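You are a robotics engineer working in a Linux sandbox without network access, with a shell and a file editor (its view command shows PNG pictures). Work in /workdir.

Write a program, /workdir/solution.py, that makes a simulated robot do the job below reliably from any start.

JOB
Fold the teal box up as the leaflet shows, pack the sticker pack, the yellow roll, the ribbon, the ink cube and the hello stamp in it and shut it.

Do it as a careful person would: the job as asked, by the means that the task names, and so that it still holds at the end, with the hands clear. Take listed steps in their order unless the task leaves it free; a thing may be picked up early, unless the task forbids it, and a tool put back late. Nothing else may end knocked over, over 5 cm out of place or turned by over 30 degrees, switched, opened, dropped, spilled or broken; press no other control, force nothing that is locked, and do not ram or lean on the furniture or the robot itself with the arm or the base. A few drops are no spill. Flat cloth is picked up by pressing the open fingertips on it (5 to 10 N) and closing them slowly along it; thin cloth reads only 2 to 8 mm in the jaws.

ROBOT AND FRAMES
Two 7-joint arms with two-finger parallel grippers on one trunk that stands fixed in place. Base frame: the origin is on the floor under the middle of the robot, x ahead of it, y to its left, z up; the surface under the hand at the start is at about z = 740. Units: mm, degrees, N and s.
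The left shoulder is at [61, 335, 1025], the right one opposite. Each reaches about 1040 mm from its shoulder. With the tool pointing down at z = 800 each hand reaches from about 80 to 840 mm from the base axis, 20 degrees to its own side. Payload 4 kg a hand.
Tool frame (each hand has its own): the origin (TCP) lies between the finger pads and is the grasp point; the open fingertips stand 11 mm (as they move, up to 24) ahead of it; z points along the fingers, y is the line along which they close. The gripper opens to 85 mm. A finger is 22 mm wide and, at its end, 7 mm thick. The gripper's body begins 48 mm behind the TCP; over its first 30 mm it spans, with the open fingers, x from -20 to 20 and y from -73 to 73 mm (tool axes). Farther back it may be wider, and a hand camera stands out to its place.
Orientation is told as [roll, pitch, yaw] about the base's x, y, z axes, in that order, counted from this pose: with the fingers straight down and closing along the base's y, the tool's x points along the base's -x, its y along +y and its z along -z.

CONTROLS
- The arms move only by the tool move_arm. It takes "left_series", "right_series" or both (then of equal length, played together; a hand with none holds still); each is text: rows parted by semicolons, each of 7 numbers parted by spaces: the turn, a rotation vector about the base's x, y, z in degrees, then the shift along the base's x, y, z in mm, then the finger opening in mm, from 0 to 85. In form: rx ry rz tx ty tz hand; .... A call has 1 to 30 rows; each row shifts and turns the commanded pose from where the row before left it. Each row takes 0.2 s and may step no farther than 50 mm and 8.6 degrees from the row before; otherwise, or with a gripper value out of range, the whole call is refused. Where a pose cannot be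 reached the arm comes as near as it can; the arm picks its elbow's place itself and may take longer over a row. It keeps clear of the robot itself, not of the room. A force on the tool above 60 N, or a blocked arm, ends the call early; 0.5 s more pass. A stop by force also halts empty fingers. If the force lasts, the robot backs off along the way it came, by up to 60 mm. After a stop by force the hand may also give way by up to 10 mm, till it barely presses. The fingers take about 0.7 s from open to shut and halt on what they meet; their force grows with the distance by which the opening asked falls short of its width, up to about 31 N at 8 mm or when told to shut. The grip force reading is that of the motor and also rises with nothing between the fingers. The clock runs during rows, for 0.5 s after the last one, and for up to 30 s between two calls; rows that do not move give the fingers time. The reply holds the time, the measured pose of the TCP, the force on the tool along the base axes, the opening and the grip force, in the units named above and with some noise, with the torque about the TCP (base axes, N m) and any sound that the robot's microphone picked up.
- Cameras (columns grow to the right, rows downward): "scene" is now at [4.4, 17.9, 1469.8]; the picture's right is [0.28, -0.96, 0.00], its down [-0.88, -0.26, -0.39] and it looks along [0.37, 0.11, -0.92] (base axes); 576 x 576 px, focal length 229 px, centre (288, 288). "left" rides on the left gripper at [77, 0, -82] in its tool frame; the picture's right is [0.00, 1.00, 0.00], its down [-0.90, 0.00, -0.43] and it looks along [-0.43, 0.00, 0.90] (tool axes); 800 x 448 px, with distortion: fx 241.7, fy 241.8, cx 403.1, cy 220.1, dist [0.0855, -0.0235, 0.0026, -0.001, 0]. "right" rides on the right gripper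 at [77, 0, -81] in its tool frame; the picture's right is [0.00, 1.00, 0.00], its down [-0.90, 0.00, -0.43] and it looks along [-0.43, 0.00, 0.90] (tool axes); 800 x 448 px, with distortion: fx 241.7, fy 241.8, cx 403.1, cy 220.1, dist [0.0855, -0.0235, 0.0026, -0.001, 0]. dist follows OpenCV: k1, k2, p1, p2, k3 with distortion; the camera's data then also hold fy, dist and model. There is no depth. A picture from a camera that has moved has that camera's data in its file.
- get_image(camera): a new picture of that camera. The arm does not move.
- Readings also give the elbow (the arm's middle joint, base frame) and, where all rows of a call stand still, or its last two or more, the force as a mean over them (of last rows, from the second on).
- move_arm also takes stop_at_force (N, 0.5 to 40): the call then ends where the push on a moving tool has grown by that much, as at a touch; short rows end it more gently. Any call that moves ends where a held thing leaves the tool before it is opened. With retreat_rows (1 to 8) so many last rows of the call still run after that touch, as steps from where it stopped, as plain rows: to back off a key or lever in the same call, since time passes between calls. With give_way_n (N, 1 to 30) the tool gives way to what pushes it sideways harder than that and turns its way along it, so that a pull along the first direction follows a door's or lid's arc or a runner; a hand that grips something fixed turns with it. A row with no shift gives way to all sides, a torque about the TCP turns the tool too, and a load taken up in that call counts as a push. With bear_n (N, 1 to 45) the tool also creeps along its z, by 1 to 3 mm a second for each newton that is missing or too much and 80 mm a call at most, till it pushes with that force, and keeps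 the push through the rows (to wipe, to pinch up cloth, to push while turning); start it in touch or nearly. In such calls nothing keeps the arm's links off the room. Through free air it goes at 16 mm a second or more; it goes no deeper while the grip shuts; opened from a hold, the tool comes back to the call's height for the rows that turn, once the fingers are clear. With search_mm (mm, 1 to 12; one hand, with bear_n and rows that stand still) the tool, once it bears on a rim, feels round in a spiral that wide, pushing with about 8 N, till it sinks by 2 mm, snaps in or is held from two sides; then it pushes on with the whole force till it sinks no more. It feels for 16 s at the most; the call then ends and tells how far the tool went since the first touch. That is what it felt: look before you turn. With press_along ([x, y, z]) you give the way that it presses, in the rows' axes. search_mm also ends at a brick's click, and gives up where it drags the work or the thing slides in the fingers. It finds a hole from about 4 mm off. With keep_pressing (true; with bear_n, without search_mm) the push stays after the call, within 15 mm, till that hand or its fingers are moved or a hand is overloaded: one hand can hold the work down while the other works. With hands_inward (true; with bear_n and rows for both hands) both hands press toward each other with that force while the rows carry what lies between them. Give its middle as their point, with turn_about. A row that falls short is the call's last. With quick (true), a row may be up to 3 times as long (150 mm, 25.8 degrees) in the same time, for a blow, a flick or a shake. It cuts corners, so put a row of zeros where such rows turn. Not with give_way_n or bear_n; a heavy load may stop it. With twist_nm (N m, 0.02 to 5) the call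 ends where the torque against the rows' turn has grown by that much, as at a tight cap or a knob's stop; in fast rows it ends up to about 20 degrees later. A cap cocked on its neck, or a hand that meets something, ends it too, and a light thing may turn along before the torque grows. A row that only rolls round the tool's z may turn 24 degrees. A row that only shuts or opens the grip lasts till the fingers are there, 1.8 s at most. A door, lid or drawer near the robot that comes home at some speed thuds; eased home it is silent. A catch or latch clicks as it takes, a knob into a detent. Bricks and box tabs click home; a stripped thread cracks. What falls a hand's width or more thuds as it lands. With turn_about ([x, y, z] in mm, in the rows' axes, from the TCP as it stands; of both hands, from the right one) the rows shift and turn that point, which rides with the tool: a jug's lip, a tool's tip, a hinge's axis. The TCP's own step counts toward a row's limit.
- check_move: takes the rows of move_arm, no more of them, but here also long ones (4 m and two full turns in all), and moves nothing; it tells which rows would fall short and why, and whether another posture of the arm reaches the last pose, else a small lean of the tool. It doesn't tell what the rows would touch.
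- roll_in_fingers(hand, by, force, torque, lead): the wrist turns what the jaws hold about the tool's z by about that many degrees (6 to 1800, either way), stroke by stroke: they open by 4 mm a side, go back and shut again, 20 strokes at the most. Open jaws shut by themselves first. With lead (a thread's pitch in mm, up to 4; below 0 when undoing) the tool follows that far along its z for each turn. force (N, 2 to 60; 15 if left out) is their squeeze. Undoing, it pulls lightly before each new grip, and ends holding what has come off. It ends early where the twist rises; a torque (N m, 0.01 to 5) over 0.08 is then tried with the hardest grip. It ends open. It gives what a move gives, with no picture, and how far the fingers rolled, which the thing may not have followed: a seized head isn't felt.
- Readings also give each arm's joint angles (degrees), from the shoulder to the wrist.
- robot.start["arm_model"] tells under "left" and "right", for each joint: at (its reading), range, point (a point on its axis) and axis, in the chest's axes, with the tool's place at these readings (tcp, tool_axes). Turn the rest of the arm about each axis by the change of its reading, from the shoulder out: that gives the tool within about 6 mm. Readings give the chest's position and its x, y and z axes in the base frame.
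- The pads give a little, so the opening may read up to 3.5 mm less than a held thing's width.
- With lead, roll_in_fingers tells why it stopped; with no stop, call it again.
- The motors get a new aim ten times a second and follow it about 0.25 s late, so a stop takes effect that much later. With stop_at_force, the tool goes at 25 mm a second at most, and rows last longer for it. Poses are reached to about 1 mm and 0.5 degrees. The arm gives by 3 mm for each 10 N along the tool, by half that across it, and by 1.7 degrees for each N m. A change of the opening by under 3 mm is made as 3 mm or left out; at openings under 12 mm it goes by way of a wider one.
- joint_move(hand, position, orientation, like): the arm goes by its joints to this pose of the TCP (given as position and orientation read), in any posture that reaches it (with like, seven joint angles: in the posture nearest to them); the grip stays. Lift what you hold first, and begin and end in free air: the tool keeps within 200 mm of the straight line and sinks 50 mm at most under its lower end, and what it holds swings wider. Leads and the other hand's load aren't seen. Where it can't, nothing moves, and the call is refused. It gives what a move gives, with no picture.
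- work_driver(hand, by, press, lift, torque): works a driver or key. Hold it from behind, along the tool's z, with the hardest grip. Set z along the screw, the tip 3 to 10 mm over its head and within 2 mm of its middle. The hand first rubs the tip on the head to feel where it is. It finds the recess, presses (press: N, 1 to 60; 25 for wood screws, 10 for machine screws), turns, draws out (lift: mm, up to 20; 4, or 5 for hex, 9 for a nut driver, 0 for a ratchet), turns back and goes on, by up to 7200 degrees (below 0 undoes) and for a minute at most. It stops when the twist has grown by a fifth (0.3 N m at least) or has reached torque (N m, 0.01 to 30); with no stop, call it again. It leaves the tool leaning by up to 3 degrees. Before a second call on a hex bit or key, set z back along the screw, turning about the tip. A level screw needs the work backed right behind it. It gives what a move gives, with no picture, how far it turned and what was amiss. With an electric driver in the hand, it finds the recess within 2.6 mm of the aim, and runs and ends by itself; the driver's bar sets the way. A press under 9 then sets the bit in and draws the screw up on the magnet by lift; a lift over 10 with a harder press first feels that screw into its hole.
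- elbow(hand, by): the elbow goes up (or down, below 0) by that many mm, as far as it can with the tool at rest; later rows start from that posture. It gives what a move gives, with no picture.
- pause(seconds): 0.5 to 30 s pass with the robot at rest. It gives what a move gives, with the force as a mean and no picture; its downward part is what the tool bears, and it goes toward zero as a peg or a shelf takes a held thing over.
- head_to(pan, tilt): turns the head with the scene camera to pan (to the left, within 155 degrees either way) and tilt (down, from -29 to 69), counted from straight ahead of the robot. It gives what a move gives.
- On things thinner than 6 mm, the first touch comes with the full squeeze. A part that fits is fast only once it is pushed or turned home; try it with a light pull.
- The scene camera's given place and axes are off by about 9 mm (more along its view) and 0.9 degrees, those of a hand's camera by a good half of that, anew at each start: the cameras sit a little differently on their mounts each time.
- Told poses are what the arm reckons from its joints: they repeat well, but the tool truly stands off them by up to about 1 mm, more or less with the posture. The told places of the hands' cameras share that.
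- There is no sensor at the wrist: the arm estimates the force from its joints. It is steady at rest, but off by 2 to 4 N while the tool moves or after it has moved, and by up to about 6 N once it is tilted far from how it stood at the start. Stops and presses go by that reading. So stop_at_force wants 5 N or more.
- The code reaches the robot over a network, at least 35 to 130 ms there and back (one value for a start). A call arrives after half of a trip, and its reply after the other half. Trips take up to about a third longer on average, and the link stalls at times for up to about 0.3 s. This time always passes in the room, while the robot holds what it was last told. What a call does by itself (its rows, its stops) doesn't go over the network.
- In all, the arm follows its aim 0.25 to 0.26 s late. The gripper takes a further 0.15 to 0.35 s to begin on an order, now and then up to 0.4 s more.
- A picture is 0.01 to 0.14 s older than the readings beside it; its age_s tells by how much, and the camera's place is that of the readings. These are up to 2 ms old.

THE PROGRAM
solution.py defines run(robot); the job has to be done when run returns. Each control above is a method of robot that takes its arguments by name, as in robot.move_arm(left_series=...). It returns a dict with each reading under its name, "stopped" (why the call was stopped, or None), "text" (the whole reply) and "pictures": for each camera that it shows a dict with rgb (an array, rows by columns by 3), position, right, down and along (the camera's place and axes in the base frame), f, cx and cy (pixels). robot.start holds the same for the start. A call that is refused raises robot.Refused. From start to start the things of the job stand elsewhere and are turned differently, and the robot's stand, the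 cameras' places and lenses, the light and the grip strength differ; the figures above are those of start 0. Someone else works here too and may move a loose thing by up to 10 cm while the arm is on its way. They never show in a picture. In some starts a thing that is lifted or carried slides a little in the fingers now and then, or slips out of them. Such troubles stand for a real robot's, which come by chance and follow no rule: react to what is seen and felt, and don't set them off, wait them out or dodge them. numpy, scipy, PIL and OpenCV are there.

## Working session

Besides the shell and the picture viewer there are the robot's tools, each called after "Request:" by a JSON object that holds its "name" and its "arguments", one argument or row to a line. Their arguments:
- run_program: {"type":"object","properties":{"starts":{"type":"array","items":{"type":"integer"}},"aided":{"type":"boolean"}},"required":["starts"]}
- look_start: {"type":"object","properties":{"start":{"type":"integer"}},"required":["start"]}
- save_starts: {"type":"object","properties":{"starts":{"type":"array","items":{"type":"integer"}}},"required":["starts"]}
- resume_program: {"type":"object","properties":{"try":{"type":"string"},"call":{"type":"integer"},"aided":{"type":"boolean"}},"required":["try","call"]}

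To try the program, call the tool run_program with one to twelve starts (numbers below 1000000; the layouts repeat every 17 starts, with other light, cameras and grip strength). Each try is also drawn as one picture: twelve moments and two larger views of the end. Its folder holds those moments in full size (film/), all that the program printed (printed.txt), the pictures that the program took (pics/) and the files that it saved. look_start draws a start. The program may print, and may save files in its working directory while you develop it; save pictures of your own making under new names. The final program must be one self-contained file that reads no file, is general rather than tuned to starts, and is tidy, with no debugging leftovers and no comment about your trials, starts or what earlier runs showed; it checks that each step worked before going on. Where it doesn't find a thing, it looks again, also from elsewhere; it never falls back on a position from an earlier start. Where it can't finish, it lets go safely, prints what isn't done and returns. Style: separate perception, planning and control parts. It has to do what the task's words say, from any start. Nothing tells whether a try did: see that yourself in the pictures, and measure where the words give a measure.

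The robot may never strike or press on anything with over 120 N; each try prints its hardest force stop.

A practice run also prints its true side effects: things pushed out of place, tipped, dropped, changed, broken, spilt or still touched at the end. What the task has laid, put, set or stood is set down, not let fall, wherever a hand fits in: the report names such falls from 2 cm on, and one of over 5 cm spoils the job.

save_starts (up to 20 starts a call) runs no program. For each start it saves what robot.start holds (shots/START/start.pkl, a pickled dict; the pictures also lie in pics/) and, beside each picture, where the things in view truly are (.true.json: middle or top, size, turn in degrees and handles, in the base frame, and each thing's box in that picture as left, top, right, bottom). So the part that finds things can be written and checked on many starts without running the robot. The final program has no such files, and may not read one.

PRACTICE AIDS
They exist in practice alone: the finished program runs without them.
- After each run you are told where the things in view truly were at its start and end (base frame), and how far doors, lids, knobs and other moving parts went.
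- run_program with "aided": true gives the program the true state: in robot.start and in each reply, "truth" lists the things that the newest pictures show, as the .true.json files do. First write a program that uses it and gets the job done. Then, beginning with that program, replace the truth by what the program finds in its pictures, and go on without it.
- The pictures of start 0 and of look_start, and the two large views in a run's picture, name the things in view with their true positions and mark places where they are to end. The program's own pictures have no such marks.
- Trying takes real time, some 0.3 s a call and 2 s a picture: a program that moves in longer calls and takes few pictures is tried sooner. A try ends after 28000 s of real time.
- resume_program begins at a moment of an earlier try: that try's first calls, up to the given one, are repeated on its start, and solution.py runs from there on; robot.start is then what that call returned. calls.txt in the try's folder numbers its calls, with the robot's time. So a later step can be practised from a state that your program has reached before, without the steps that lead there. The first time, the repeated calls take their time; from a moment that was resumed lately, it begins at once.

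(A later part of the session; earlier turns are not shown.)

```bash
cd /workdir; sed -n 1,430p src/p3_control.py
```

```text
# ======================================================================================
# Control
# ======================================================================================

class Arms:
    """Moves the two hands through poses that are given in the frame of `box`."""

    def __init__(self, robot):
        self.robot, self.reading = robot, robot.start
        self.box = Box(0, 0, 0)
        self.aims, self.clicks = {}, 0

    def joints(self, hand):
        return self.reading[hand + '_joint angles']

    def take_over(self, hand, position):
        """Brings an arm into its usual posture there, if need be, and reads how far its wrist is wound."""
        joints = self.joints(hand)
        if min(joints[1], joints[5]) < 0 or max(abs(joints[0]), abs(joints[4])) > 100:
            try:
                self.reading = self.robot.joint_move(hand=hand, position=list(position), orientation=[0, 0, 0],
                                                     like=[0, 25, 0, 90, 0, 75, -150 * SIGNS[hand]])
            except self.robot.Refused as refusal:
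                print(f'the {hand} arm keeps its posture: {refusal}')
        position = vec(*self.reading[hand + '_position'])
        yaw = arm_to(hand, position, (0, 0, 0))[1] + SIGNS[hand] * (170 - self.joints(hand)[6])
        self.aims[hand] = Pose(position, vec(yaw, 0, 0), min(85.0, self.width(hand)))
        self.take_measured(hand)

    def keep_posture(self, hand):
        """If the wrist has flipped over, rolls it off its end, lifts the hand and brings the arm round."""
        if self.joints(hand)[5] < -50:
            aim = self.aim(hand)
            unwound = aim.attitude + vec(30 * SIGNS[hand] * np.sign(self.joints(hand)[6]), 0, 0)
            self.go(hand, Pose(attitude=unwound), above(Pose(aim.position), 260))
            self.take_over(hand, PARKING[hand])

    def width(self, hand):
        return self.reading[hand + '_width']

    def force(self, hand):
        return vec(*self.reading[hand + '_ft_force']) @ about_z(self.box.yaw)

    def aim(self, hand):
        aim = self.aims[hand]
        return Pose(self.box.from_base(aim.position), turned(aim.attitude, -self.box.yaw))

    def take_measured(self, hand):
        axes = Rotation.from_euler('xyz', self.reading[hand + '_orientation'], degrees=True).as_matrix()
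        self.aims[hand] = self.aims[hand]._replace(
            position=vec(*self.reading[hand + '_position']),
            attitude=attitude_of(axes @ POINTING_DOWN, self.aims[hand].attitude[0]))

    def _rows(self, hand, poses, step):
        rows, last = [], self.aims[hand]
        for pose in poses:
            position = last.position if pose.position is None else self.box.to_base(pose.position)
            attitude = last.attitude if pose.attitude is None else turned(vec(*pose.attitude), self.box.yaw)
            width = last.width if pose.width is None else float(np.clip(pose.width, 0, 85))
            count = math.ceil(max(1, np.linalg.norm(position - last.position) / step,
                                  np.linalg.norm(attitude - last.attitude) / 7.5))
            rows += [Pose(p, a, width) for p, a in zip(np.linspace(last.position, position, count + 1)[1:],
                                                       np.linspace(last.attitude, attitude, count + 1)[1:])]
            last = rows[-1]
        return rows

    def _series(self, hand, rows):
        texts = []
        for row in rows:
            last = self.aims[hand]
            share = 1 / max(1, math.dist(row.position, last.position) / 48, math.dist(row.attitude, last.attitude) / 8)
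            self.aims[hand] = row = row._replace(position=last.position + share * (row.position - last.position),
                                                 attitude=last.attitude + share * (row.attitude - last.attitude))
            turn = Rotation.from_matrix(tool_axes(row.attitude) @ tool_axes(last.attitude).T).as_rotvec(degrees=True)
            texts.append(' '.join(f'{value:.3f}' for value in (*turn, *(row.position - last.position), row.width)))
        return ';'.join(texts)

    def move(self, paths, step=45, carrying=False, **options):
        """Plays the hands' paths together.  Returns whether a touch ended it, if one was asked for."""
        rows = {hand: self._rows(hand, paths.get(hand, ()), step) for hand in HANDS}
        count = max(map(len, rows.values()))
        for hand in HANDS:
            rows[hand] += (rows[hand][-1:] or [self.aims[hand]]) * (count - len(rows[hand]))
        done = 0
        while done < count:
            before = dict(self.aims)
            series = {hand + '_series': self._series(hand, rows[hand][done:done + 30]) for hand in HANDS}
            try:
                self.reading = self.robot.move_arm(**series, **options)
            except self.robot.Refused as refusal:
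                self.aims = before
                raise Setback(f'a move was refused: {refusal}')
            self.clicks += self.reading['text'].partition('heard:')[2].partition('\n')[0].count('click')
            stop = self.reading['stopped'] or ''
            short = 'out of reach' in self.reading['text']
            if not stop and not short:
                done += 30
                continue
            row = re.search(r'row (\d+)', stop or self.reading['text'])
            done += int(row.group(1)) if row else 1
            misses = []
            for hand in HANDS:
                self.aims[hand] = aim = rows[hand][min(done, count) - 1]
                if stop or f'{hand} hand out of reach' in self.reading['text']:
                    self.take_measured(hand)
                misses.append(math.dist(aim.position, self.aims[hand].position))
            if 'held thing left' in stop:
                if carrying:
                    raise Setback('it slipped out of the fingers')
                done -= 1
            elif short:
                if max(misses) > 25:
                    raise Setback('a pose was out of reach')
            elif 'stop_at_force' in options:
                return True
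            else:
                raise Setback(stop)
        return False

    def go(self, hand, *poses, **options):
        return self.move({hand: poses}, **options)

    def shift(self, hand, *shift, wait=0, **options):
        return self.go(hand, nudged(self.aim(hand), *shift), *[STILL] * wait, **options)

    def fly(self, paths, **options):
        """Moves through free air and makes up for it where a hand has strayed from its aim."""
        self.move(paths, **options)
        again = {hand: [self.aim(hand), STILL] for hand in paths
                 if math.dist(self.aims[hand].position, self.reading[hand + '_position']) > 3}
        for hand in again:
            self.take_measured(hand)
        self.move(again, **options)

    def settle(self, hand, *poses, **options):
        """Ends in free air and takes up the small lag of the arm there."""
        self.go(hand, *poses, STILL, STILL, **options)
        self.aims[hand] = self.aims[hand]._replace(position=vec(*self.reading[hand + '_position']))

    def press(self, hand, force):
        """From just above the card, presses straight down on it, as far as the arm may be bent."""
        free, depth = self.force(hand), 13
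        self.shift(hand, 0, 0, -depth, wait=2, step=4)
        for _ in range(4):
            felt = self.force(hand) - free
            aside = np.where(np.abs(felt[:2]) > 4, felt[:2], 0)
            deeper = min(np.clip((force - felt[2]) / 2, -3, 9), 30 - depth)
            if deeper < 1.5 and not aside.any():
                break
            depth += deeper
            self.shift(hand, *np.clip(aside / 2, -5, 5), -deeper, wait=2, step=4)
        if (self.force(hand) - free)[2] < force / 3:
            raise Setback('the card is not held down')


class Job:
    """The steps of the job.  Each is looked at afterwards and tried again if it did not work."""

    TRIES = 4
    FOLD_TRIES = 6

    def __init__(self, robot):
        self.robot, self.arms = robot, Arms(robot)
        self.mounts, self.settled, self.things, self.fallen = {}, {}, {}, {}
        self.lifted = set()
        self.table = self.clutter = self.hold = self.load = self.slide = None

    @property
    def box(self):
        return self.arms.box

    @box.setter
    def box(self, box):
        self.arms.box = box

    # ---- looking ---------------------------------------------------------------------

    def view(self, camera):
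        return View(camera, self.robot.get_image(camera=camera)['pictures'][camera], self.mounts.get(camera))

    def scene_views(self):
        """The scene from the head as it is, then turned to other sides."""
        yield self.view('scene')
        for pan, tilt in ((0, 62), (-25, 60), (25, 60), (0, 62)):
            self.robot.head_to(pan=pan, tilt=tilt)
            yield self.view('scene')

    def lookout(self, v, z, yaw):
        """A pose over the box's middle line from which to look down, with a yaw in the base frame."""
        point = self.box.to_base((0, v, z))
        point[0] = max(330, min(point[0], foot_near(self.table, -1000, 1000) - 125))
        return Pose(self.box.from_base(point), (yaw - self.box.yaw, 0, 0), 0)

    def survey(self):
        """Finds the blank, calibrates the cameras on it and maps the table."""
        for hand in HANDS:
            self.arms.take_over(hand, self.robot.start[hand + '_position'])
        for scene in self.scene_views():
            box = search_box(scene, Box(450, -200, 0), range(-180, 180, 12))
            if box is None:
                continue
            self.box = search_box(scene, box, box.yaw + np.arange(-8, 9, 2))
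            self.table = find_table(scene, self.box)
            if abs(self.box.yaw) > 60 or self.box.y > 50:
                raise Failure('the blank lies where the arms cannot work on it')
            views = [scene]
            for left_yaw, right_yaw, z in ((250, -90, 140), (180, -180, 100), (90, -265, 160)):
                self.arms.move({LEFT: [self.lookout(150, z, left_yaw), STILL],
                                RIGHT: [self.lookout(-170, z, right_yaw), STILL]})
                views += [self.view(hand) for hand in HANDS]
            box, mounts = calibrate(views, self.box)
            if min(agreement([view], box) for view in views) > 0.3:
                self.box, self.mounts = box, mounts
                self.table = find_table(scene, box)
                self.notice(scene)
                self.clutter = find_clutter(scene, box, self.table, self.things.values())
                return
            self.stand_aside()
        raise Failure('the blank was not found')

    def measure(self, cameras=HANDS, choices=()):
        views = [self.view(camera) for camera in cameras]
        box = measure_box(views, self.box, choices)
        if agreement(views, box) < 0.33:
            raise Setback('the box is not where it was')
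        self.box = box.folded(self.settled)
        return views

    def find_box_again(self, choices):
        """Looks at the box from above and, if it has moved far, seeks it with the head."""
        scenes, height = self.scene_views(), headroom(self.box, choices)
        while True:
            self.travel({LEFT: self.lookout(150, height, 180), RIGHT: self.lookout(-170, height, -180)}, height)
            try:
                return self.measure(choices=choices)
            except Setback:
                self.stand_aside()
                scene = next(scenes, None)
                if scene is None:
                    raise Failure('the box was lost from sight')
                self.box = seek_box(scene, self.box, choices) or self.box

    # ---- moving about ----------------------------------------------------------------

    def let_go(self):
        if self.hold:
            hand, self.hold = self.hold.hand, None
            self.arms.go(hand, above(self.arms.aim(hand), 36), step=8)

    def flight(self, start, *poses):
        """The path through these poses that keeps over the box and whatever stands about."""
        obstacles = self.box.from_base(np.vstack([box_points(self.box)[::2], self.clutter]))
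        path = []
        for pose in poses:
            pose = pose._replace(attitude=start.attitude if pose.attitude is None else vec(*pose.attitude))
            path += overflight(start, pose, obstacles) + [pose]
            start = pose
        return [pose for pose, following in zip(path, path[1:]) if following.position[2] != pose.position[2]
                or not np.allclose(following.position, pose.position)] + [path[-1], STILL]

    def travel(self, targets, height):
        """Lifts the hands and takes them above their target poses."""
        if self.hold and self.hold.hand in targets:
            self.let_go()
        lifts = {hand: above(self.arms.aim(hand), min(height, 130)) for hand in targets
                 if self.arms.aim(hand).position[2] < min(height, 130) - 1}
        self.arms.move({hand: [pose] for hand, pose in lifts.items()})
        for hand in targets:
            self.arms.keep_posture(hand)
        self.arms.fly({hand: self.flight(self.arms.aim(hand), above(pose, height)) for hand, pose in targets.items()})

    def reach_over(self, hand, pose, height):
        """Takes a hand above a pose, by way of the room in front of the leaflets."""
        start, end = self.arms.aim(hand), above(pose, height)
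        if np.abs(np.r_[start.position[:2] - end.position[:2], start.attitude - end.attitude]).max() < 20:
            path = [end, STILL]
        else:
            start = above(start, max(start.position[2], 105))
            detour = [way_out(pose, self.box, self.table) for pose in (start, end)]
            path = [start, *self.flight(start, *detour, end)]
        self.arms.fly({hand: path})

    def stand_aside(self, hands=HANDS):
        """Takes hands up and out of the head's view of the table."""
        for hand in hands:
            pose = Pose(self.box.from_base(PARKING[hand]), vec(SIGNS[hand] * 180 - self.box.yaw, 0, 0))
            if np.linalg.norm(pose.position - self.arms.aim(hand).position) > 10:
                self.reach_over(hand, pose, pose.position[2])

    def achieve(self, what, done, act, choices=()):
        """Acts until the box is seen to be as it should."""
        for attempt in range(self.FOLD_TRIES):
            if done():
                return
            try:
                act(min(attempt, 3))
                self.measure(choices=choices)
            except Setback as setback:
                print(f'{what}: {setback}')
                self.recover(choices)
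        if not done():
            raise Failure(f'{what} did not work')

    def recover(self, choices=()):
        for _ in range(self.TRIES):
            try:
                self.release(headroom(self.box, choices))
                return self.find_box_again(choices)
            except Setback as setback:
                print(f'drawing back: {setback}')
        raise Failure('the hands cannot draw back')

    def release(self, height):
        """Opens a hand that pinches something and lifts it, then the one that holds the card down."""
        self.put_back()
        arms = self.arms
        for hand in sorted(HANDS, key=lambda hand: arms.aims[hand].width == 0 and arms.width(hand) < 1.5):
            if arms.width(hand) > arms.aims[hand].width + 1.5:
                arms.go(hand, *[Pose(width=arms.width(hand) + 28)] * 4)
            if arms.aim(hand).position[2] < height - 1:
                arms.go(hand, above(arms.aim(hand), height), step=15)
        self.hold = None

    def hold_down(self, hold):
        self.arms.go(hold.hand, above(hold.pose, 50))
        self.arms.settle(hold.hand, nudged(hold.pose, 0, 0, 3), step=12)
        self.hold = hold
        self.arms.press(hold.hand, 36)

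    def get_set(self, hand, start, hold, height=105):
        """One hand above `start` and the other holding the card down, on a fresh look at the box."""
        for _ in range(self.TRIES):
            self.bring_back()
            box = self.box
            self.travel({hand: start, **({} if self.hold is hold else {hold.hand: hold.pose})}, height)
            if self.hold is hold:
                return
            self.measure()
            if box.distance_to(self.box) < 10:
                box = self.box
                self.hold_down(hold)
                self.measure([hand])
                if box.distance_to(self.box) < 10:
                    return
                self.let_go()
        raise Setback('the box does not stay in place')

    # ---- folding ---------------------------------------------------------------------

    def crack(self, fold, force):
        """Prises a flat panel up until its crease gives."""
        arms, hand, helper = self.arms, fold.hand, other(fold.hand)
        arms.go(hand, above(fold.ready(), 50))
        arms.settle(hand, fold.ready(), step=15)
        free, depth = arms.force(hand), 14
        arms.go(hand, fold.pushing(-7), fold.pushing(4), step=4)
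        braced = nudged(arms.aim(helper), *(8 * fold.out))
        arms.move({hand: [fold.pushing(depth), STILL, STILL], helper: [braced]}, step=3)
        missing = force - (arms.force(hand) - free) @ fold.out
        if missing > 1.5:
            depth += min(7, missing / 1.1)
            arms.go(hand, fold.pushing(depth), STILL, step=3)
        up, down = fold.prising(depth)
        arms.go(hand, *up, step=3)
        arms.move({hand: down, helper: [nudged(arms.aim(helper), *(-8 * fold.out))]}, step=4)

    def fold_flat(self, fold, hold, height=105):
        def act(attempt):
            self.get_set(fold.hand, fold.ready(), hold, height)
            if self.box.angle(fold.name) < 6:
                self.crack(fold, 19 + 3 * attempt)
            else:
                self.arms.settle(fold.hand, above(fold.ready(), 50), fold.ready(), step=15)
            top = fold.sweep + 2 * attempt * (self.box.angle(fold.name) > 30)
            self.arms.go(fold.hand, *fold.lifting(), step=5)
            self.arms.go(fold.hand, *fold.sweeping(top), *[STILL] * (15 if top > 120 else 2))
            self.arms.go(fold.hand, *fold.leaving(top), step=14)

        self.achieve(f'folding the {fold.name}', lambda: self.box.angle(fold.name) >= fold.least, act, fold.choices())

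    def fold_ear(self, ear, hold):
        """Sweeps an ear round.  Each sweep leaves it further in, so the look need be less strict."""
        sweeps = []

        def act(attempt):
            self.get_set(ear.hand, ear.ready(), hold)
            top = ear.sweep + 3 * attempt
            self.arms.settle(ear.hand, ear.ready(), step=25)
            self.arms.go(ear.hand, *ear.sweeping(top), *[STILL] * 15)
            self.arms.go(ear.hand, *ear.leaving(top))
            sweeps.append(top)

        self.achieve(f'folding the {ear.name}', lambda: self.box.angle(ear.name) >= ear.least - 3 * len(sweeps[1:]),
                     act, ear.choices(self.box))

    def slide_box(self, goal, hand, grip):
        """Pinches a standing wall and slides the box over the table, while the other hand watches."""
        watcher, side = other(hand), -SIGNS[hand]
        aside = side * max(170, 190 + side * grip.position[1])

        def act(_):
            arms, height = self.arms, headroom(self.box, least=150)
            if self.hold is None or self.hold.hand == hand:
                self.travel({hand: grip, watcher: self.lookout(aside, 0, side * 180)}, height)
            arms.settle(hand, above(grip, 100))
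            arms.go(hand, grip, step=20)
            arms.go(hand, *[Pose(width=0)] * 4)
            if not 1.2 < arms.width(hand) < 14:
                raise Setback('the wall is not between the fingers')
            watch = Pose(vec(0, aside, height), arms.aim(watcher).attitude * vec(1, 0, 0))
            self.travel({watcher: watch}, height)
            obstacles = np.vstack([leaflet_points(self.table)[::18], self.clutter,
                                   *map(thing_points, self.things.values())])
            for place in sliding_path(self.box, self.box.moved(*goal[:3]), grip.position, obstacles):
                self.box = place
                arms.move({hand: [grip._replace(width=None), STILL], watcher: [watch]}, step=15)
            arms.go(hand, *[Pose(width=grip.width)] * 3, above(grip, 105), step=25)

        self.slide = goal, hand, grip
        self.achieve('sliding the box', lambda: self.box.distance_to(goal) < 12, act)

    def bring_back(self):
        """Slides the box back if it has been pushed far from where it was last slid to."""
        if self.slide and not self.box.on_lid and self.box.angle('lid') < 20:
            goal, *grip = self.slide
            if self.box.distance_to(goal) > 60:
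                self.let_go()
                self.slide_box(goal, *(tray_grip(self.box) if self.box.rigid else grip))
```

```bash
cd /workdir; sed -n 430,860p src/p3_control.py
```

```text
                self.slide_box(goal, *(tray_grip(self.box) if self.box.rigid else grip))

    def fold_sides(self):
        """Raises one side, slides the blank by it to where there is room, raises the other."""
        first = first_side(self.box, self.table)
        self.fold_flat(*SIDES[first])
        fold = SIDES[first][0]
        point = fold.hinge + 2 * fold.out + 20 * fold.away + vec(0, 0, 15)
        grip = tips_at(point, (fold.yaw, *(10 * fold.away[:2])), 45)
        self.slide_box(work_place(self.box, self.table, self.things.values(), ROOM_TO_FOLD), fold.hand, grip)
        self.fold_flat(*SIDES['near' if first == 'far' else 'far'])

    def fold_ears(self):
        for ear, hold in EARS:
            self.fold_ear(ear, hold)
            if ear.name not in LOCKED_TRAY:
                self.settled[ear.name] = min(self.box.angle(ear.name), 88)

    def front_bend(self):
        return sum(map(self.box.angle, FRONT_WALL))

    def curl_front(self):
        """Makes the crease under the front wall give, and one of those above it."""
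        def curled():
            return self.box.angle('front') > 20 and self.front_bend() - self.box.angle('front') > 42

        def act(attempt):
            front, bend = self.box.angle('front'), self.front_bend()
            start, first, second, back = bending_path(front, bend) if front > 20 else \
                raising_path() if bend > 40 else curling_path()
            self.get_set(LEFT, start, HOLD_BACK, 125)
            if bend < 10:
                self.crack(FRONT_EDGE, 19 + 3 * attempt)
            else:
                self.arms.settle(LEFT, start, step=15)
            self.arms.go(LEFT, *first, step=5)
            self.arms.go(LEFT, *second, *[STILL] * 6, step=8)
            self.arms.go(LEFT, *back, above(back[-1], 125), step=12)

        self.achieve('raising the front wall', curled, act, front_choices())

    def roll_front(self):
        """Rolls the inner wall over the ears and works its tabs into their slots."""
        doubled = []

        def act(_):
            arms, clicks = self.arms, self.arms.clicks + 2
            start, over, down = rolling_path()
            self.curl_front()
            self.get_set(LEFT, start, HOLD_BACK, 125)
            arms.settle(LEFT, start, step=20)
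            free = arms.force(LEFT)
            arms.go(LEFT, *over, STILL, STILL, step=6)
            for pose in down:
                arms.go(LEFT, pose, *[STILL] * 3, step=5)
                if (arms.force(LEFT) - free)[2] > 27:
                    raise Setback('the inner wall is caught on its way down')
            doubled.append(self.rock_tabs_home())
            if doubled[-1] and arms.clicks < clicks:
                self.press_tabs_home(clicks)
            arms.go(LEFT, *[Pose(width=45)] * 4, above(arms.aim(LEFT), 110), step=20)
            arms.shift(LEFT, 0, 60, 20, wait=1)

        self.achieve('locking the front wall', lambda: any(doubled) and self.front_bend() > 250, act,
                     front_choices() + [LOCKED_TRAY])

    def rock_tabs_home(self):
        """Shears the pinched inner wall up while its tabs drag on the floor, then down to the slots.

        Returns whether the inner wall has come to lie against the outer one.
        """
        arms = self.arms
        for _ in range(2 * self.TRIES):
            arms.go(LEFT, *rocking_path(*[0] * 5), step=5)
            if arms.width(LEFT) > 11.5:
                arms.go(LEFT, *rocking_path(7, 14, 20, 20, 12, 6, 0, 0, 0), step=5)
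            if not 5 < arms.width(LEFT) < 28:
                raise Setback('the doubled wall is not between the fingers')
            if arms.width(LEFT) < 11.5:
                arms.go(LEFT, *rocking_path(-6, -12, -22, -22, -22, -12, -6, 0, 0), step=5)
                arms.go(LEFT, *[Pose(width=16)] * 4)
                return True
            arms.go(LEFT, *[Pose(width=arms.width(LEFT) + 7)] * 4)
        return False

    def press_tabs_home(self, clicks):
        """One hand presses on the rim while the other squeezes and eases the wall, till it clicks."""
        arms = self.arms
        arms.go(LEFT, *[Pose(width=0)] * 5)
        self.travel({RIGHT: RIM_PRESSER}, 105)
        arms.settle(RIGHT, nudged(RIM_PRESSER, 0, 0, 6), step=20)
        free = arms.force(RIGHT)
        arms.go(RIGHT, nudged(RIM_PRESSER, 0, 0, -7), STILL, STILL, step=3)
        for force in (25, 25, 28, 28, 32, 32, 20):
            arms.shift(RIGHT, 0, 0, np.clip(((arms.force(RIGHT) - free)[2] - force) / 2, -6, 6), wait=1, step=3)
            arms.go(LEFT, *[Pose(width=13.5)] * 4)
            if arms.clicks >= clicks:
                break
            arms.go(LEFT, *[Pose(width=0)] * 6)
        arms.go(RIGHT, nudged(RIM_PRESSER, 0, 0, 12), step=6)
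        self.travel({RIGHT: HOLD_BACK.pose}, 105)
        if arms.clicks < clicks:
            self.hold_down(HOLD_BACK)

    def fold_front(self):
        self.roll_front()
        self.box = self.box.folded(LOCKED_TRAY)._replace(rigid=tuple(LOCKED_TRAY))

    def crease_back(self):
        """Creases the back wall by tipping the tray up over it, which leaves the lid lying flat."""
        goal = work_place(self.box, self.table, self.things.values(), ROOM_TO_TIP)
        if abs(goal.y - self.box.y) > 14 or abs(goal.x - self.box.x) > 20 or abs(self.box.yaw) > 5:
            self.slide_box(goal, *tray_grip(self.box))

        def act(_):
            tilt = int(self.box.angle('back'))
            self.get_set(LEFT, tray_lifter(tilt, -9), HOLD_BACK_WALL, 105 + 2 * tilt)
            self.arms.settle(LEFT, tray_lifter(tilt, -9), step=25)
            self.arms.go(LEFT, *[tray_lifter(a, 7) for a in (tilt, *range(tilt + 4, 30, 4))], STILL, STILL, step=6)
            self.arms.go(LEFT, *[tray_lifter(a, 6) for a in range(34, 96, 6)], *[STILL] * 20)
            self.arms.go(LEFT, *[tray_lifter(a, 4) for a in range(86, 55, -6)],
                         tray_lifter(52, 0), tray_lifter(50, -30))

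        self.box = self.box._replace(on_lid=True)
        self.achieve('creasing the back wall', lambda: self.box.angle('back') > 28, act,
                     [{'back': angle} for angle in np.arange(0, 61, 1.5)])

    def fold_lid(self):
        self.travel({RIGHT: LID_FOLDS[0].ready()}, 130)
        for fold in LID_FOLDS:
            self.fold_flat(fold, HOLD_LID)

    def lower_tray(self):
        def act(_):
            tilt = self.box.angle('back')
            self.travel({LEFT: on_rim(tilt + 6), RIGHT: Pose(vec(0, -290, 0), (-180, 0, 0), 0)}, 210)
            self.measure()
            self.arms.settle(LEFT, on_rim(tilt + 6), step=25)
            self.arms.go(LEFT, *map(on_rim, np.linspace(tilt, 0, 9)), on_rim(0, 4), STILL, STILL, step=8)
            self.arms.go(LEFT, on_rim(0, -15), step=6)
            self.arms.go(LEFT, above(on_rim(0), 130))
            self.box = self.box._replace(on_lid=False)

        self.achieve('lowering the tray', lambda: not self.box.on_lid, act)

    # ---- packing ---------------------------------------------------------------------

    def notice(self, view, around=None):
        """Takes note of the things that a view shows and returns their names.

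        The head sees less sharply than the hands, so it only tells where a thing has moved.
        """
        seen = find_things(view, self.table, self.box, around, self.fallen)
        missed = [known for name, known in self.things.items() if name not in seen]
        for name, thing in list(seen.items()):
            if thing.askew and self.is_packed(name):
                del seen[name]
            elif name in self.things and math.dist(thing[1:3], self.things[name][1:3]) < 12:
                if view.camera != 'scene':
                    self.things[name] = thing
            elif in_tray(thing[1:4], self.box) and name not in self.lifted or is_part_of(thing, missed):
                del seen[name]
            else:
                self.things[name] = thing
        return seen.keys()

    def obstacles_to(self, thing):
        others = [known for known in self.things.values() if known is not thing]
        return np.vstack([leaflet_points(self.table), box_points(self.box), self.clutter, *map(thing_points, others)])

    def plan(self, name):
        """A transfer to the tray or, failing that, one that brings the thing into the open."""
        thing, obstacles = self.things[name], self.obstacles_to(self.things[name])
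        packed = {known.name: in_box_frame(known, self.box) for known in self.things.values()
                  if known is not thing and in_tray(known[1:4], self.box)}
        queue = [thing] + [Thing(later, 0, 0, 0, 0) for later in SLOTS if later not in (name, *packed)]
        for slot in () if thing.askew else free_slots(queue, packed.values()):
            transfer = plan_transfer(thing, slot, self.box, obstacles)
            if transfer:
                return transfer
        nearby = [known for known in self.things.values() if math.dist(known[1:3], thing[1:3]) < 90]
        for known in sorted(nearby, key=lambda known: math.dist(known[1:3], thing[1:3])):
            transfer = plan_shift(known, self.box, self.table, self.obstacles_to(known))
            if transfer:
                return transfer
        return None

    def look_down(self, point, height, hand=LEFT):
        """Brings a hand's camera straight over a point that is given in the base frame."""
        pose = Pose(self.box.from_base(point) - vec(45, 0, 0), vec(180 * SIGNS[hand] - self.box.yaw, 0, 0), 85)
        self.stand_aside([other(hand)])
        self.reach_over(hand, way_out(pose, self.box, self.table), height)

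    def look_in(self, hand=LEFT):
        self.look_down(self.box.origin, 150, hand)
        view, = self.measure([hand])
        return self.notice(view, self.box[:2])

    def seek(self, name):
        """Looks for a thing where it fell, in the tray, then all over the table."""
        if name in self.fallen:
            self.look_down(self.fallen[name], 150)
            if name in self.notice(self.view(LEFT), self.fallen[name][:2]):
                return
        if name in self.look_in():
            return
        self.stand_aside()
        if not any(name in self.notice(scene) for scene in self.scene_views()):
            for y in (0, 200, 400):
                self.look_down(vec(max(425, self.table.near + 165), y, TABLE_TOP), 230)
                if name in self.notice(self.view(LEFT)):
                    return
            raise Setback('it is not to be seen')

    def home_in(self, name):
        """Brings a hand over what is to be taken, till a close look shows it where it is expected.

        Returns the transfer, or None if the thing turns out to be packed.
        """
        for _ in range(self.TRIES):
            if name not in self.things:
                self.seek(name)
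            if self.is_packed(name):
                return None
            transfer = self.plan(name)
            if transfer is None:
                del self.things[name]
                raise Setback('there is no room to take it')
            known = transfer.thing
            self.stand_aside([other(transfer.hand)])
            self.reach_over(transfer.hand, transfer.grasp, 105)
            if known.name not in self.notice(self.view(transfer.hand), known[1:3]):
                del self.things[known.name]
            elif math.dist(known[1:3], self.things[known.name][1:3]) < 12 and not self.is_packed(name):
                closer = self.plan(name)
                if closer and (closer.thing.name, closer.hand) == (known.name, transfer.hand):
                    return closer
        raise Setback('it was not found at close range')

    def pick(self, transfer):
        """Takes a thing; a fallen one may turn out to lie otherwise than it seemed."""
        arms, (thing, hand, grasp, place) = self.arms, transfer
        widths = [way.kind.width for way in (thing.postures() if thing.name in self.fallen else [thing])]
        self.reach_over(hand, grasp, 105)
        arms.settle(hand, nudged(grasp, 0, 0, 60 if thing.askew else 28), step=30)
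        if arms.go(hand, grasp, step=10, stop_at_force=12):
            if not thing.askew or arms.aim(hand).position[2] > grasp.position[2] + 25:
                raise Setback('the fingers met something on their way down')
            arms.shift(hand, 0, 0, 4)
        arms.go(hand, *[Pose(width=min(widths) - 9)] * 5)
        held = arms.width(hand) + 1
        if transfer.into_tray:
            width = min(widths, key=lambda width: abs(held - width))
            good, opening = abs(held - width) <= 4, width + 2 * PLAY
        else:
            good, opening = held > min(widths) - 4, held + 16
        if not good:
            raise Setback('it is not between the fingers')
        del self.things[thing.name]
        self.lifted.add(thing.name)
        self.load = transfer._replace(place=place._replace(width=opening))

    def place(self):
        arms, transfer, box = self.arms, self.load, self.box
        thing, hand, grasp, place = transfer
        path = carrying_path(transfer, box, self.table)
        arms.go(hand, path[0], step=15, carrying=True)
        arms.fly({hand: [*path[1:], STILL]}, step=35, carrying=True)
        if transfer.into_tray:
            self.measure([hand])
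            if box.distance_to(self.box) > 20:
                self.box = box
                raise Setback('the box has moved')
        arms.settle(hand, path[-1], carrying=True)
        arms.go(hand, nudged(place, 0, 0, -2)._replace(width=None), step=10, stop_at_force=7, carrying=True)
        if transfer.into_tray and arms.aim(hand).position[2] > place.position[2] + 12:
            raise Setback('it does not go down to the floor')
        self.unload(place)
        if not transfer.into_tray:
            x, y, z = thing[1:4] + box.to_base(place.position) - box.to_base(grasp.position)
            self.things[thing.name] = thing._replace(x=x, y=y, z=z)

    def unload(self, pose):
        hand, self.load = self.load.hand, None
        self.arms.go(hand, *[Pose(width=pose.width)] * 4)
        self.arms.go(hand, above(self.arms.aim(hand), 90), step=20)

    def put_back(self):
        """Sets what a hand still holds down where it was taken from, or notes where it fell."""
        arms, load = self.arms, self.load
        if load and arms.width(load.hand) > arms.aims[load.hand].width + 3:
            grasp, height = load.grasp._replace(width=None), max(100, arms.aim(load.hand).position[2])
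            start, end = above(arms.aim(load.hand), height), above(grasp, height)
            arms.go(load.hand, start, way_out(start, self.box, self.table),
                    way_out(end, self.box, self.table), end, nudged(grasp, 0, 0, 25))
            arms.go(load.hand, grasp, step=10, stop_at_force=7)
            self.unload(load.grasp)
            self.things[load.thing.name] = load.thing
        elif load:
            self.fallen[load.thing.name] = arms.aims[load.hand].position
        self.load = None

    def is_packed(self, name):
        return name in self.things and is_packed(self.things[name], self.box)

    def pack(self, name):
        upset = False
        for _ in range(3 * self.TRIES):
            try:
                if upset:
                    self.bring_back()
                    self.look_in()
                    upset = False
                transfer = self.home_in(name)
                if transfer is None:
                    return
                self.pick(transfer)
                self.place()
                if transfer.into_tray:
                    self.look_in(transfer.hand)
            except Setback as setback:
                print(f'packing the {name}: {setback}')
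                upset = True
                self.recover()
        if upset or not self.is_packed(name):
            raise Failure(f'the {name} could not be packed')

    # ---- shutting --------------------------------------------------------------------

    def swing_lid(self, start, path):
        """Raises the back wall and half shuts the lid, while the other hand keeps the tray down."""
        arms = self.arms
        arms.settle(LEFT, on_rim(0, -8), step=25)
        free = arms.force(LEFT)
        arms.go(LEFT, on_rim(0, 7), STILL, STILL, step=4)
        if (arms.force(LEFT) - free)[2] < 5:
            raise Setback('the front wall is not held down')
        arms.settle(RIGHT, start, step=25)
        arms.go(RIGHT, *path, STILL, STILL, step=12)
        arms.go(LEFT, on_rim(0, -8), nudged(on_rim(0, -8), 0, 45, 0), step=12)

    def tuck_flap(self, lid):
        """Bends the flap in and keeps it so while the lid comes down, till it is behind the wall."""
        arms, bending = self.arms, max(70, lid)
        arms.move({RIGHT: [braced_pusher(a) for a in range(lid, bending + 1, 3)],
                   LEFT: [nudged(flap_pusher(bending, 55), 0, 30, 0)]}, step=12)
        arms.settle(LEFT)
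        arms.go(LEFT, *[flap_pusher(bending, a) for a in range(50, 186 - bending, 5)], STILL, STILL, step=6)
        angles = range(bending + 2, 83, 2)
        arms.move({RIGHT: [braced_pusher(a) for a in angles] + [STILL] * 2,
                   LEFT: [flap_pusher(a, 185 - a) for a in angles]}, step=3)
        arms.shift(LEFT, 0, 25, 5, step=8)
        arms.shift(LEFT, 0, 70, 60)

    def press_lid(self):
        arms = self.arms
        arms.go(RIGHT, *[braced_pusher(a) for a in (84, 86, 88, 90)], braced_pusher(90, -2), *[STILL] * 10, step=3)
        arms.shift(RIGHT, 0, -4, 10, step=4)
        arms.shift(RIGHT, 0, -4, 25, wait=10, step=4)
        arms.shift(RIGHT, 0, -40, 175, wait=5, step=20)

    def shut(self):
        def closing():
            return self.box.angle('back') + self.box.angle('lid')

        def is_shut():
            return self.box.angle('back') > 80 and closing() > 173

        def act(_):
            self.bring_back()
            arms, lid = self.arms, max(55, int(closing()) - 90)
            if closing() < 145:
                start, path = lid_path(self.box.angle('back'), self.box.angle('lid'))
                self.travel({LEFT: on_rim(0), RIGHT: start}, 200)
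                self.measure()
                self.swing_lid(start, path)
            else:
                self.travel({LEFT: nudged(on_rim(0), 0, 70, 0), RIGHT: braced_pusher(lid, 15)}, 200)
                self.measure()
                if is_shut():
                    return
                arms.settle(RIGHT, nudged(braced_pusher(lid, 15), 0, -8, 0), step=20)
                arms.go(RIGHT, braced_pusher(lid), step=4)
            if lid < 79:
                self.tuck_flap(lid)
            self.press_lid()
            self.box = self.box.folded({'back': 88, 'lid': 91, 'flap': 87})

        for name in SLOTS:
            self.pack(name)
        self.achieve('shutting the lid', is_shut, act, lid_choices())

    def give_up(self):
        try:
            self.release(headroom(self.box, lid_choices()))
        except Setback as setback:
            print(f'drawing back: {setback}')

    # ---- the whole -------------------------------------------------------------------

    def steps(self):
        return [('finding the blank', self.survey),
                ('the sides', self.fold_sides),
                ('the ears', self.fold_ears),
                ('the front wall', self.fold_front),
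                ('the back wall', self.crease_back),
                ('the wings and the flap', self.fold_lid),
                ('setting the tray down', self.lower_tray),
                *[(f'packing the {name}', lambda name=name: self.pack(name)) for name in SLOTS],
                ('shutting the box', self.shut)]


def run(robot):
    job = Job(robot)
    steps = job.steps()
    for index, (_, step) in enumerate(steps):
        try:
            step()
        except (Failure, Setback) as problem:
            print(f'Stopped, since {problem}. Not done: ' + ', '.join(name for name, _ in steps[index:]) + '.')
            job.give_up()
            return
    print('The box is folded, packed and shut.')
```

```bash
cd /workdir; cat src/p0_model.py | sed -n 1,142p; cat dev/hook.py
```

```text
"""Folds the teal mailer box, packs five things in it and shuts it.

Lengths are in mm, angles in degrees, forces in N.  The box frame has its origin on the table
under the middle of the box's base; v points to the front wall, u to the far side and z up.
"""
import itertools
import math
import re
from collections import namedtuple

import cv2
import numpy as np
from scipy.optimize import minimize
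from scipy.spatial.transform import Rotation
from scipy.special import logsumexp

LEFT, RIGHT = 'left', 'right'
HANDS = (LEFT, RIGHT)
TABLE_TOP = 740.0


class Setback(Exception):
    """A try at a step went wrong; the step may be tried again."""


class Failure(Exception):
    """A step cannot be done."""


def vec(*values):
    return np.array(values, float)


def sind(angle):
    return math.sin(math.radians(angle))


def cosd(angle):
    return math.cos(math.radians(angle))


def wrap(angle, period=360):
    return (angle + period / 2) % period - period / 2


def rotation(vector):
    """The matrix of a rotation vector in degrees."""
    return cv2.Rodrigues(np.radians(np.asarray(vector, float)))[0]


def about_z(angle):
    return rotation((0, 0, angle))


def other(hand):
    return LEFT if hand == RIGHT else RIGHT


# ======================================================================================
# The box
# ======================================================================================

CARD = 3.0
Panel = namedtuple('Panel', 'parent point axis outline')


def _panels():
    """Each panel of the flat blank: its hinge on its parent and its convex outline."""
    def span(half, v0, v1):
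        return [(-half, v0), (half, v0), (half, v1), (-half, v1)]

    panels = {
        'base': Panel(None, None, None, span(86, -81, 81)),
        'front': Panel('base', (0, 81), (1, 0, 0), span(87.2, 81, 126.5)),
        'rim': Panel('front', (0, 126.5), (1, 0, 0), span(83, 126.5, 133.5)),
        'inner': Panel('rim', (0, 133.5), (1, 0, 0), [(-82.8, 133.5), (82.8, 133.5), (80, 176), (-80, 176)]),
        'back': Panel('base', (0, -81), (-1, 0, 0), span(86, -126, -81)),
        'lid': Panel('back', (0, -126), (-1, 0, 0), span(81, -277, -126)),
        'flap': Panel('lid', (0, -277), (-1, 0, 0), [(-65.4, -315.4), (65.4, -315.4), (77.8, -277), (-77.8, -277)]),
    }
    for side, s in (('far', 1), ('near', -1)):
        def mirrored(*outline):
            return [(s * u, v) for u, v in outline][::s]

        panels[side + ' side'] = Panel('base', (86 * s, 0), (0, -s, 0), mirrored(
            (86, -79), (130.9, -79), (130.9, 77.5), (86, 77.5)))
        panels[side + ' front ear'] = Panel(side + ' side', (0, 77.5), (1, 0, 0), mirrored(
            (89, 77.5), (128.5, 77.5), (128.5, 117.2), (118.6, 136.9), (89, 136.9)))
        panels[side + ' back ear'] = Panel(side + ' side', (0, -79), (-1, 0, 0), mirrored(
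            (89.4, -130.3), (118.8, -130.3), (129.2, -110.3), (129.2, -79), (89.4, -79)))
        panels[side + ' wing'] = Panel('lid', (81 * s, 0), (0, -s, 0), mirrored(
            (81, -273), (118.6, -257.7), (118.6, -173.3), (107.5, -152), (93.8, -136.8), (81, -132)))
        panels[side + ' tab'] = Panel('inner', (0, 176), (1, 0, 0), mirrored(
            (30, 176), (63, 176), (63, 179), (30, 179)))
    return panels


PANELS = _panels()


class Box(namedtuple('Box', 'x y yaw angles on_lid rigid', defaults=({}, False, ()))):
    """Where the box is on the table and how far each crease is folded.

    With `on_lid`, the back wall and the lid lie on the table and the tray is tipped up instead.
    The creases named in `rigid` are locked and need no measuring.
    """

    @property
    def origin(self):
        return vec(self.x, self.y, TABLE_TOP)

    def moved(self, x, y, yaw):
        return self._replace(x=x, y=y, yaw=yaw)

    def folded(self, angles):
        return self._replace(angles={**self.angles, **angles})

    def angle(self, name):
        return self.angles.get(name, 0.0)

    def to_base(self, points):
        return np.asarray(points, float) @ about_z(self.yaw).T + self.origin

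    def from_base(self, points):
        return (np.asarray(points, float) - self.origin) @ about_z(self.yaw)

    def distance_to(self, box):
        """How far the box's front and back ends lie from those of another place, at most."""
        ends = [(0, 150, 0), (0, -200, 0)]
        return np.linalg.norm(self.to_base(ends) - box.to_base(ends), axis=1).max()

    def frames(self):
        """For each panel, the turn and the shift that take it from the flat blank to its place."""
        def hinged(frame, panel, angle):
            fold, point = rotation(vec(*panel.axis) * angle), vec(*panel.point, CARD / 2)
            return frame[0] @ fold, frame[0] @ (point - fold @ point) + frame[1]

        frames = {'base': hinged((about_z(self.yaw), self.origin), PANELS['back'], -self.angle('back') * self.on_lid)}
        for name, panel in PANELS.items():
            if panel.parent:
                frames[name] = hinged(frames[panel.parent], panel, self.angle(name))
        return np.array([f[0] for f in frames.values()]), np.array([f[1] for f in frames.values()])


# ---- practice hook ----
import pickle as _pk, sys as _sys, traceback as _tb
np.set_printoptions(suppress=True, precision=1, linewidth=200)
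_RESUME = None
_STOP_AFTER = None
_WATCH = ()
_N = {'left side': 'far side', 'right side': 'near side', 'left front ear': 'far front ear', 'left back ear': 'far back ear', 'right front ear': 'near front ear',
      'right back ear': 'near back ear', 'front wall': 'front', 'wall top': 'rim', 'inner wall': 'inner', 'back wall': 'back', 'lid': 'lid', 'lid flap': 'flap',
      'left lid wing': 'far wing', 'right lid wing': 'near wing'}
class _Log:
    def __init__(s, robot):
        s.robot, s.start, s.Refused, s.n, s.t, s.truth, s.f, s.npic = robot, robot.start, robot.Refused, 0, 0, {}, open('log.txt', 'w'), 0
        s.states = {}
    def dump(s):
        job = s.job
        s.states[s.n] = (s.n, s.step, dict(settled=dict(job.settled), fallen=dict(job.fallen), slide=job.slide and (tuple(job.slide[0]), job.slide[1], tuple(job.slide[2])), lifted=set(job.lifted), mounts=job.mounts, clutter=job.clutter, table=job.table and tuple(job.table), things={n: tuple(t) for n, t in job.things.items()},
                         hold=next((k for k, v in globals().items() if k.startswith('HOLD_') and v is job.hold), None), box=tuple(job.box), aims={h: tuple(a) for h, a in job.arms.aims.items()}))
    def say(s, *a): print('%d t%.0f' % (s.n, s.t), *a, file=s.f, flush=True)
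    def __getattr__(s, name):
        def call(**k):
            r = getattr(s.robot, name)(**k); s.n += 1; s.t = r.get('time', s.t)
            for t in (r.get('truth') or []): s.truth[t['name']] = t
            fr = _sys._getframe(1)
            while fr.f_code.co_name in ('move', 'go', 'shift', 'settle', 'view', '<listcomp>'): fr = fr.f_back
            if name == 'move_arm':
                heard = re.search(r'heard:[^\n]*', r['text'])
                s.say('  .', fr.f_code.co_name, fr.f_lineno, *['%s %s F%s w%.1f' % (h[0], s.job.box.from_base(r[h+'_position']).round(), (vec(*r[h+'_ft_force']) @ about_z(s.job.box.yaw)).round(), r[h+'_width']) for h in HANDS],
                      'j%d,%d' % tuple(r[h+'_joint angles'][5] for h in HANDS), s.job.angles(*_WATCH), heard.group(0) if heard else '', r['stopped'] or '', ' '.join(l for l in r['text'].splitlines() if 'out of reach' in l or 'joint angles' in l) if 'out of reach' in r['text'] else '')
            else: s.npic += name == 'get_image'; s.say('  .', name, k, 'pic', s.npic)
            s.dump()
            return r
        return call
def _dev(robot):
    log = _Log(robot); job = Job(log); log.job = job
    mb = measure_box
    def measure_box2(views, box, choices=()):
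        b = mb(views, box, choices); T = log.truth
        out = ['M', *['%.2f' % agreement([v], b) for v in views], 'all %.2f' % agreement(views, b), vec(*b[:3])]
        if 'teal box' in T:
            t = T['teal box']; c = (b.frames()[0][0] @ vec(0, 0, 1.5)+b.frames()[1][0])
            out += ['err', vec(c[0]-t['centre'][0], c[1]-t['centre'][1], wrap(b.yaw-t['yaw']-180))]
        for k, n in _N.items():
            t = T.get('teal box '+k, {}).get('now')
            if n in b.angles or (t and abs(t) > 3): out.append('%s %.0f/%s' % (''.join(w[0] for w in n.split()) if ' ' in n else n, b.angle(n), '?' if t is None else '%.0f' % t))
        log.say(*out)
        _pk.dump(dict(npic=log.npic, cams=[v.camera for v in views], box=tuple(box), choices=list(choices), out=tuple(b), mounts=job.mounts,
                      truth={n: T.get('teal box '+k, {}).get('now') for k, n in _N.items()}), open('m%03d.pkl' % log.n, 'wb'))
        return b
    globals()['measure_box'] = measure_box2
    ft = find_things
    def find_things2(view, table, box, around=None, fallen=()):
        things = ft(view, table, box, around, fallen); out = []
        for n, t in things.items():
            tr = log.truth.get(n)
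            out.append("%s %s" % (n.split()[-1]+"_SIDE"*t.on_side+"_ASKEW"*t.askew, np.r_[box.from_base((t.x, t.y, 0))[:2], t.yaw-box.yaw]) + (' e%s' % vec(t.x-tr['centre'][0], t.y-tr['centre'][1], 0 if t.kind.round else wrap(t.yaw-tr['yaw'], 90)) if tr else ''))
        log.say('T', view.camera, *out); return things
    globals()['find_things'] = find_things2
    globals()['print'] = lambda *a, **k: (__import__('builtins').print(*a, **k), None if 'file' in k else log.say('!!', *a))
    steps = job.steps(); log.step = 0
    def angles(*names): return ' '.join('%s=%.1f' % (n, log.truth.get('teal box '+k, {}).get('now', -99)) for k, n in _N.items() if n in names)
    job.log, job.angles = log, angles
    if _RESUME:
        log.n, log.step, state = _pk.load(open(_RESUME, 'rb'))
        job.box = Box(*state['box'][:5]); job.box = job.box.folded(LOCKED_TRAY)._replace(rigid=tuple(LOCKED_TRAY)) if log.step > 3 else job.box; job.settled = {'far back ear': 88, 'near back ear': 88} if log.step > 2 else state.get('settled', {}); job.lifted = state.get('lifted', set(list(SLOTS)[:max(0, log.step-7)])); job.fallen = state.get('fallen', {}); job.fallen = job.fallen if isinstance(job.fallen, dict) else {n: state['aims']['left'][0] for n in job.fallen}; sl = state.get('slide'); job.slide = sl and (Box(*sl[0]), sl[1], Pose(*sl[2])); job.arms.aims = {h: Pose(*a) for h, a in state['aims'].items()}
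        job.mounts, job.clutter, job.table = state['mounts'], state['clutter'], Table(*state['table'])
        job.things = {n: Thing(*t) for n, t in state['things'].items()}
        job.hold = state['hold'] and globals()[state['hold']]
    try:
        if 'experiment' in globals():
            if not experiment(job, job.arms): return
        for i, (name, step) in list(enumerate(steps))[log.step:]:
            log.step = i; log.dump(); log.say('=====', i, name)
            try: step()
            except (Failure, Setback) as p:
                print('Stopped at', name, p); job.give_up(); return
            if i == _STOP_AFTER: break
        print('done t=%.0f' % log.t)
    finally:
        log.dump(); _pk.dump(log.states, open('states.pkl', 'wb'))
run = _dev
```

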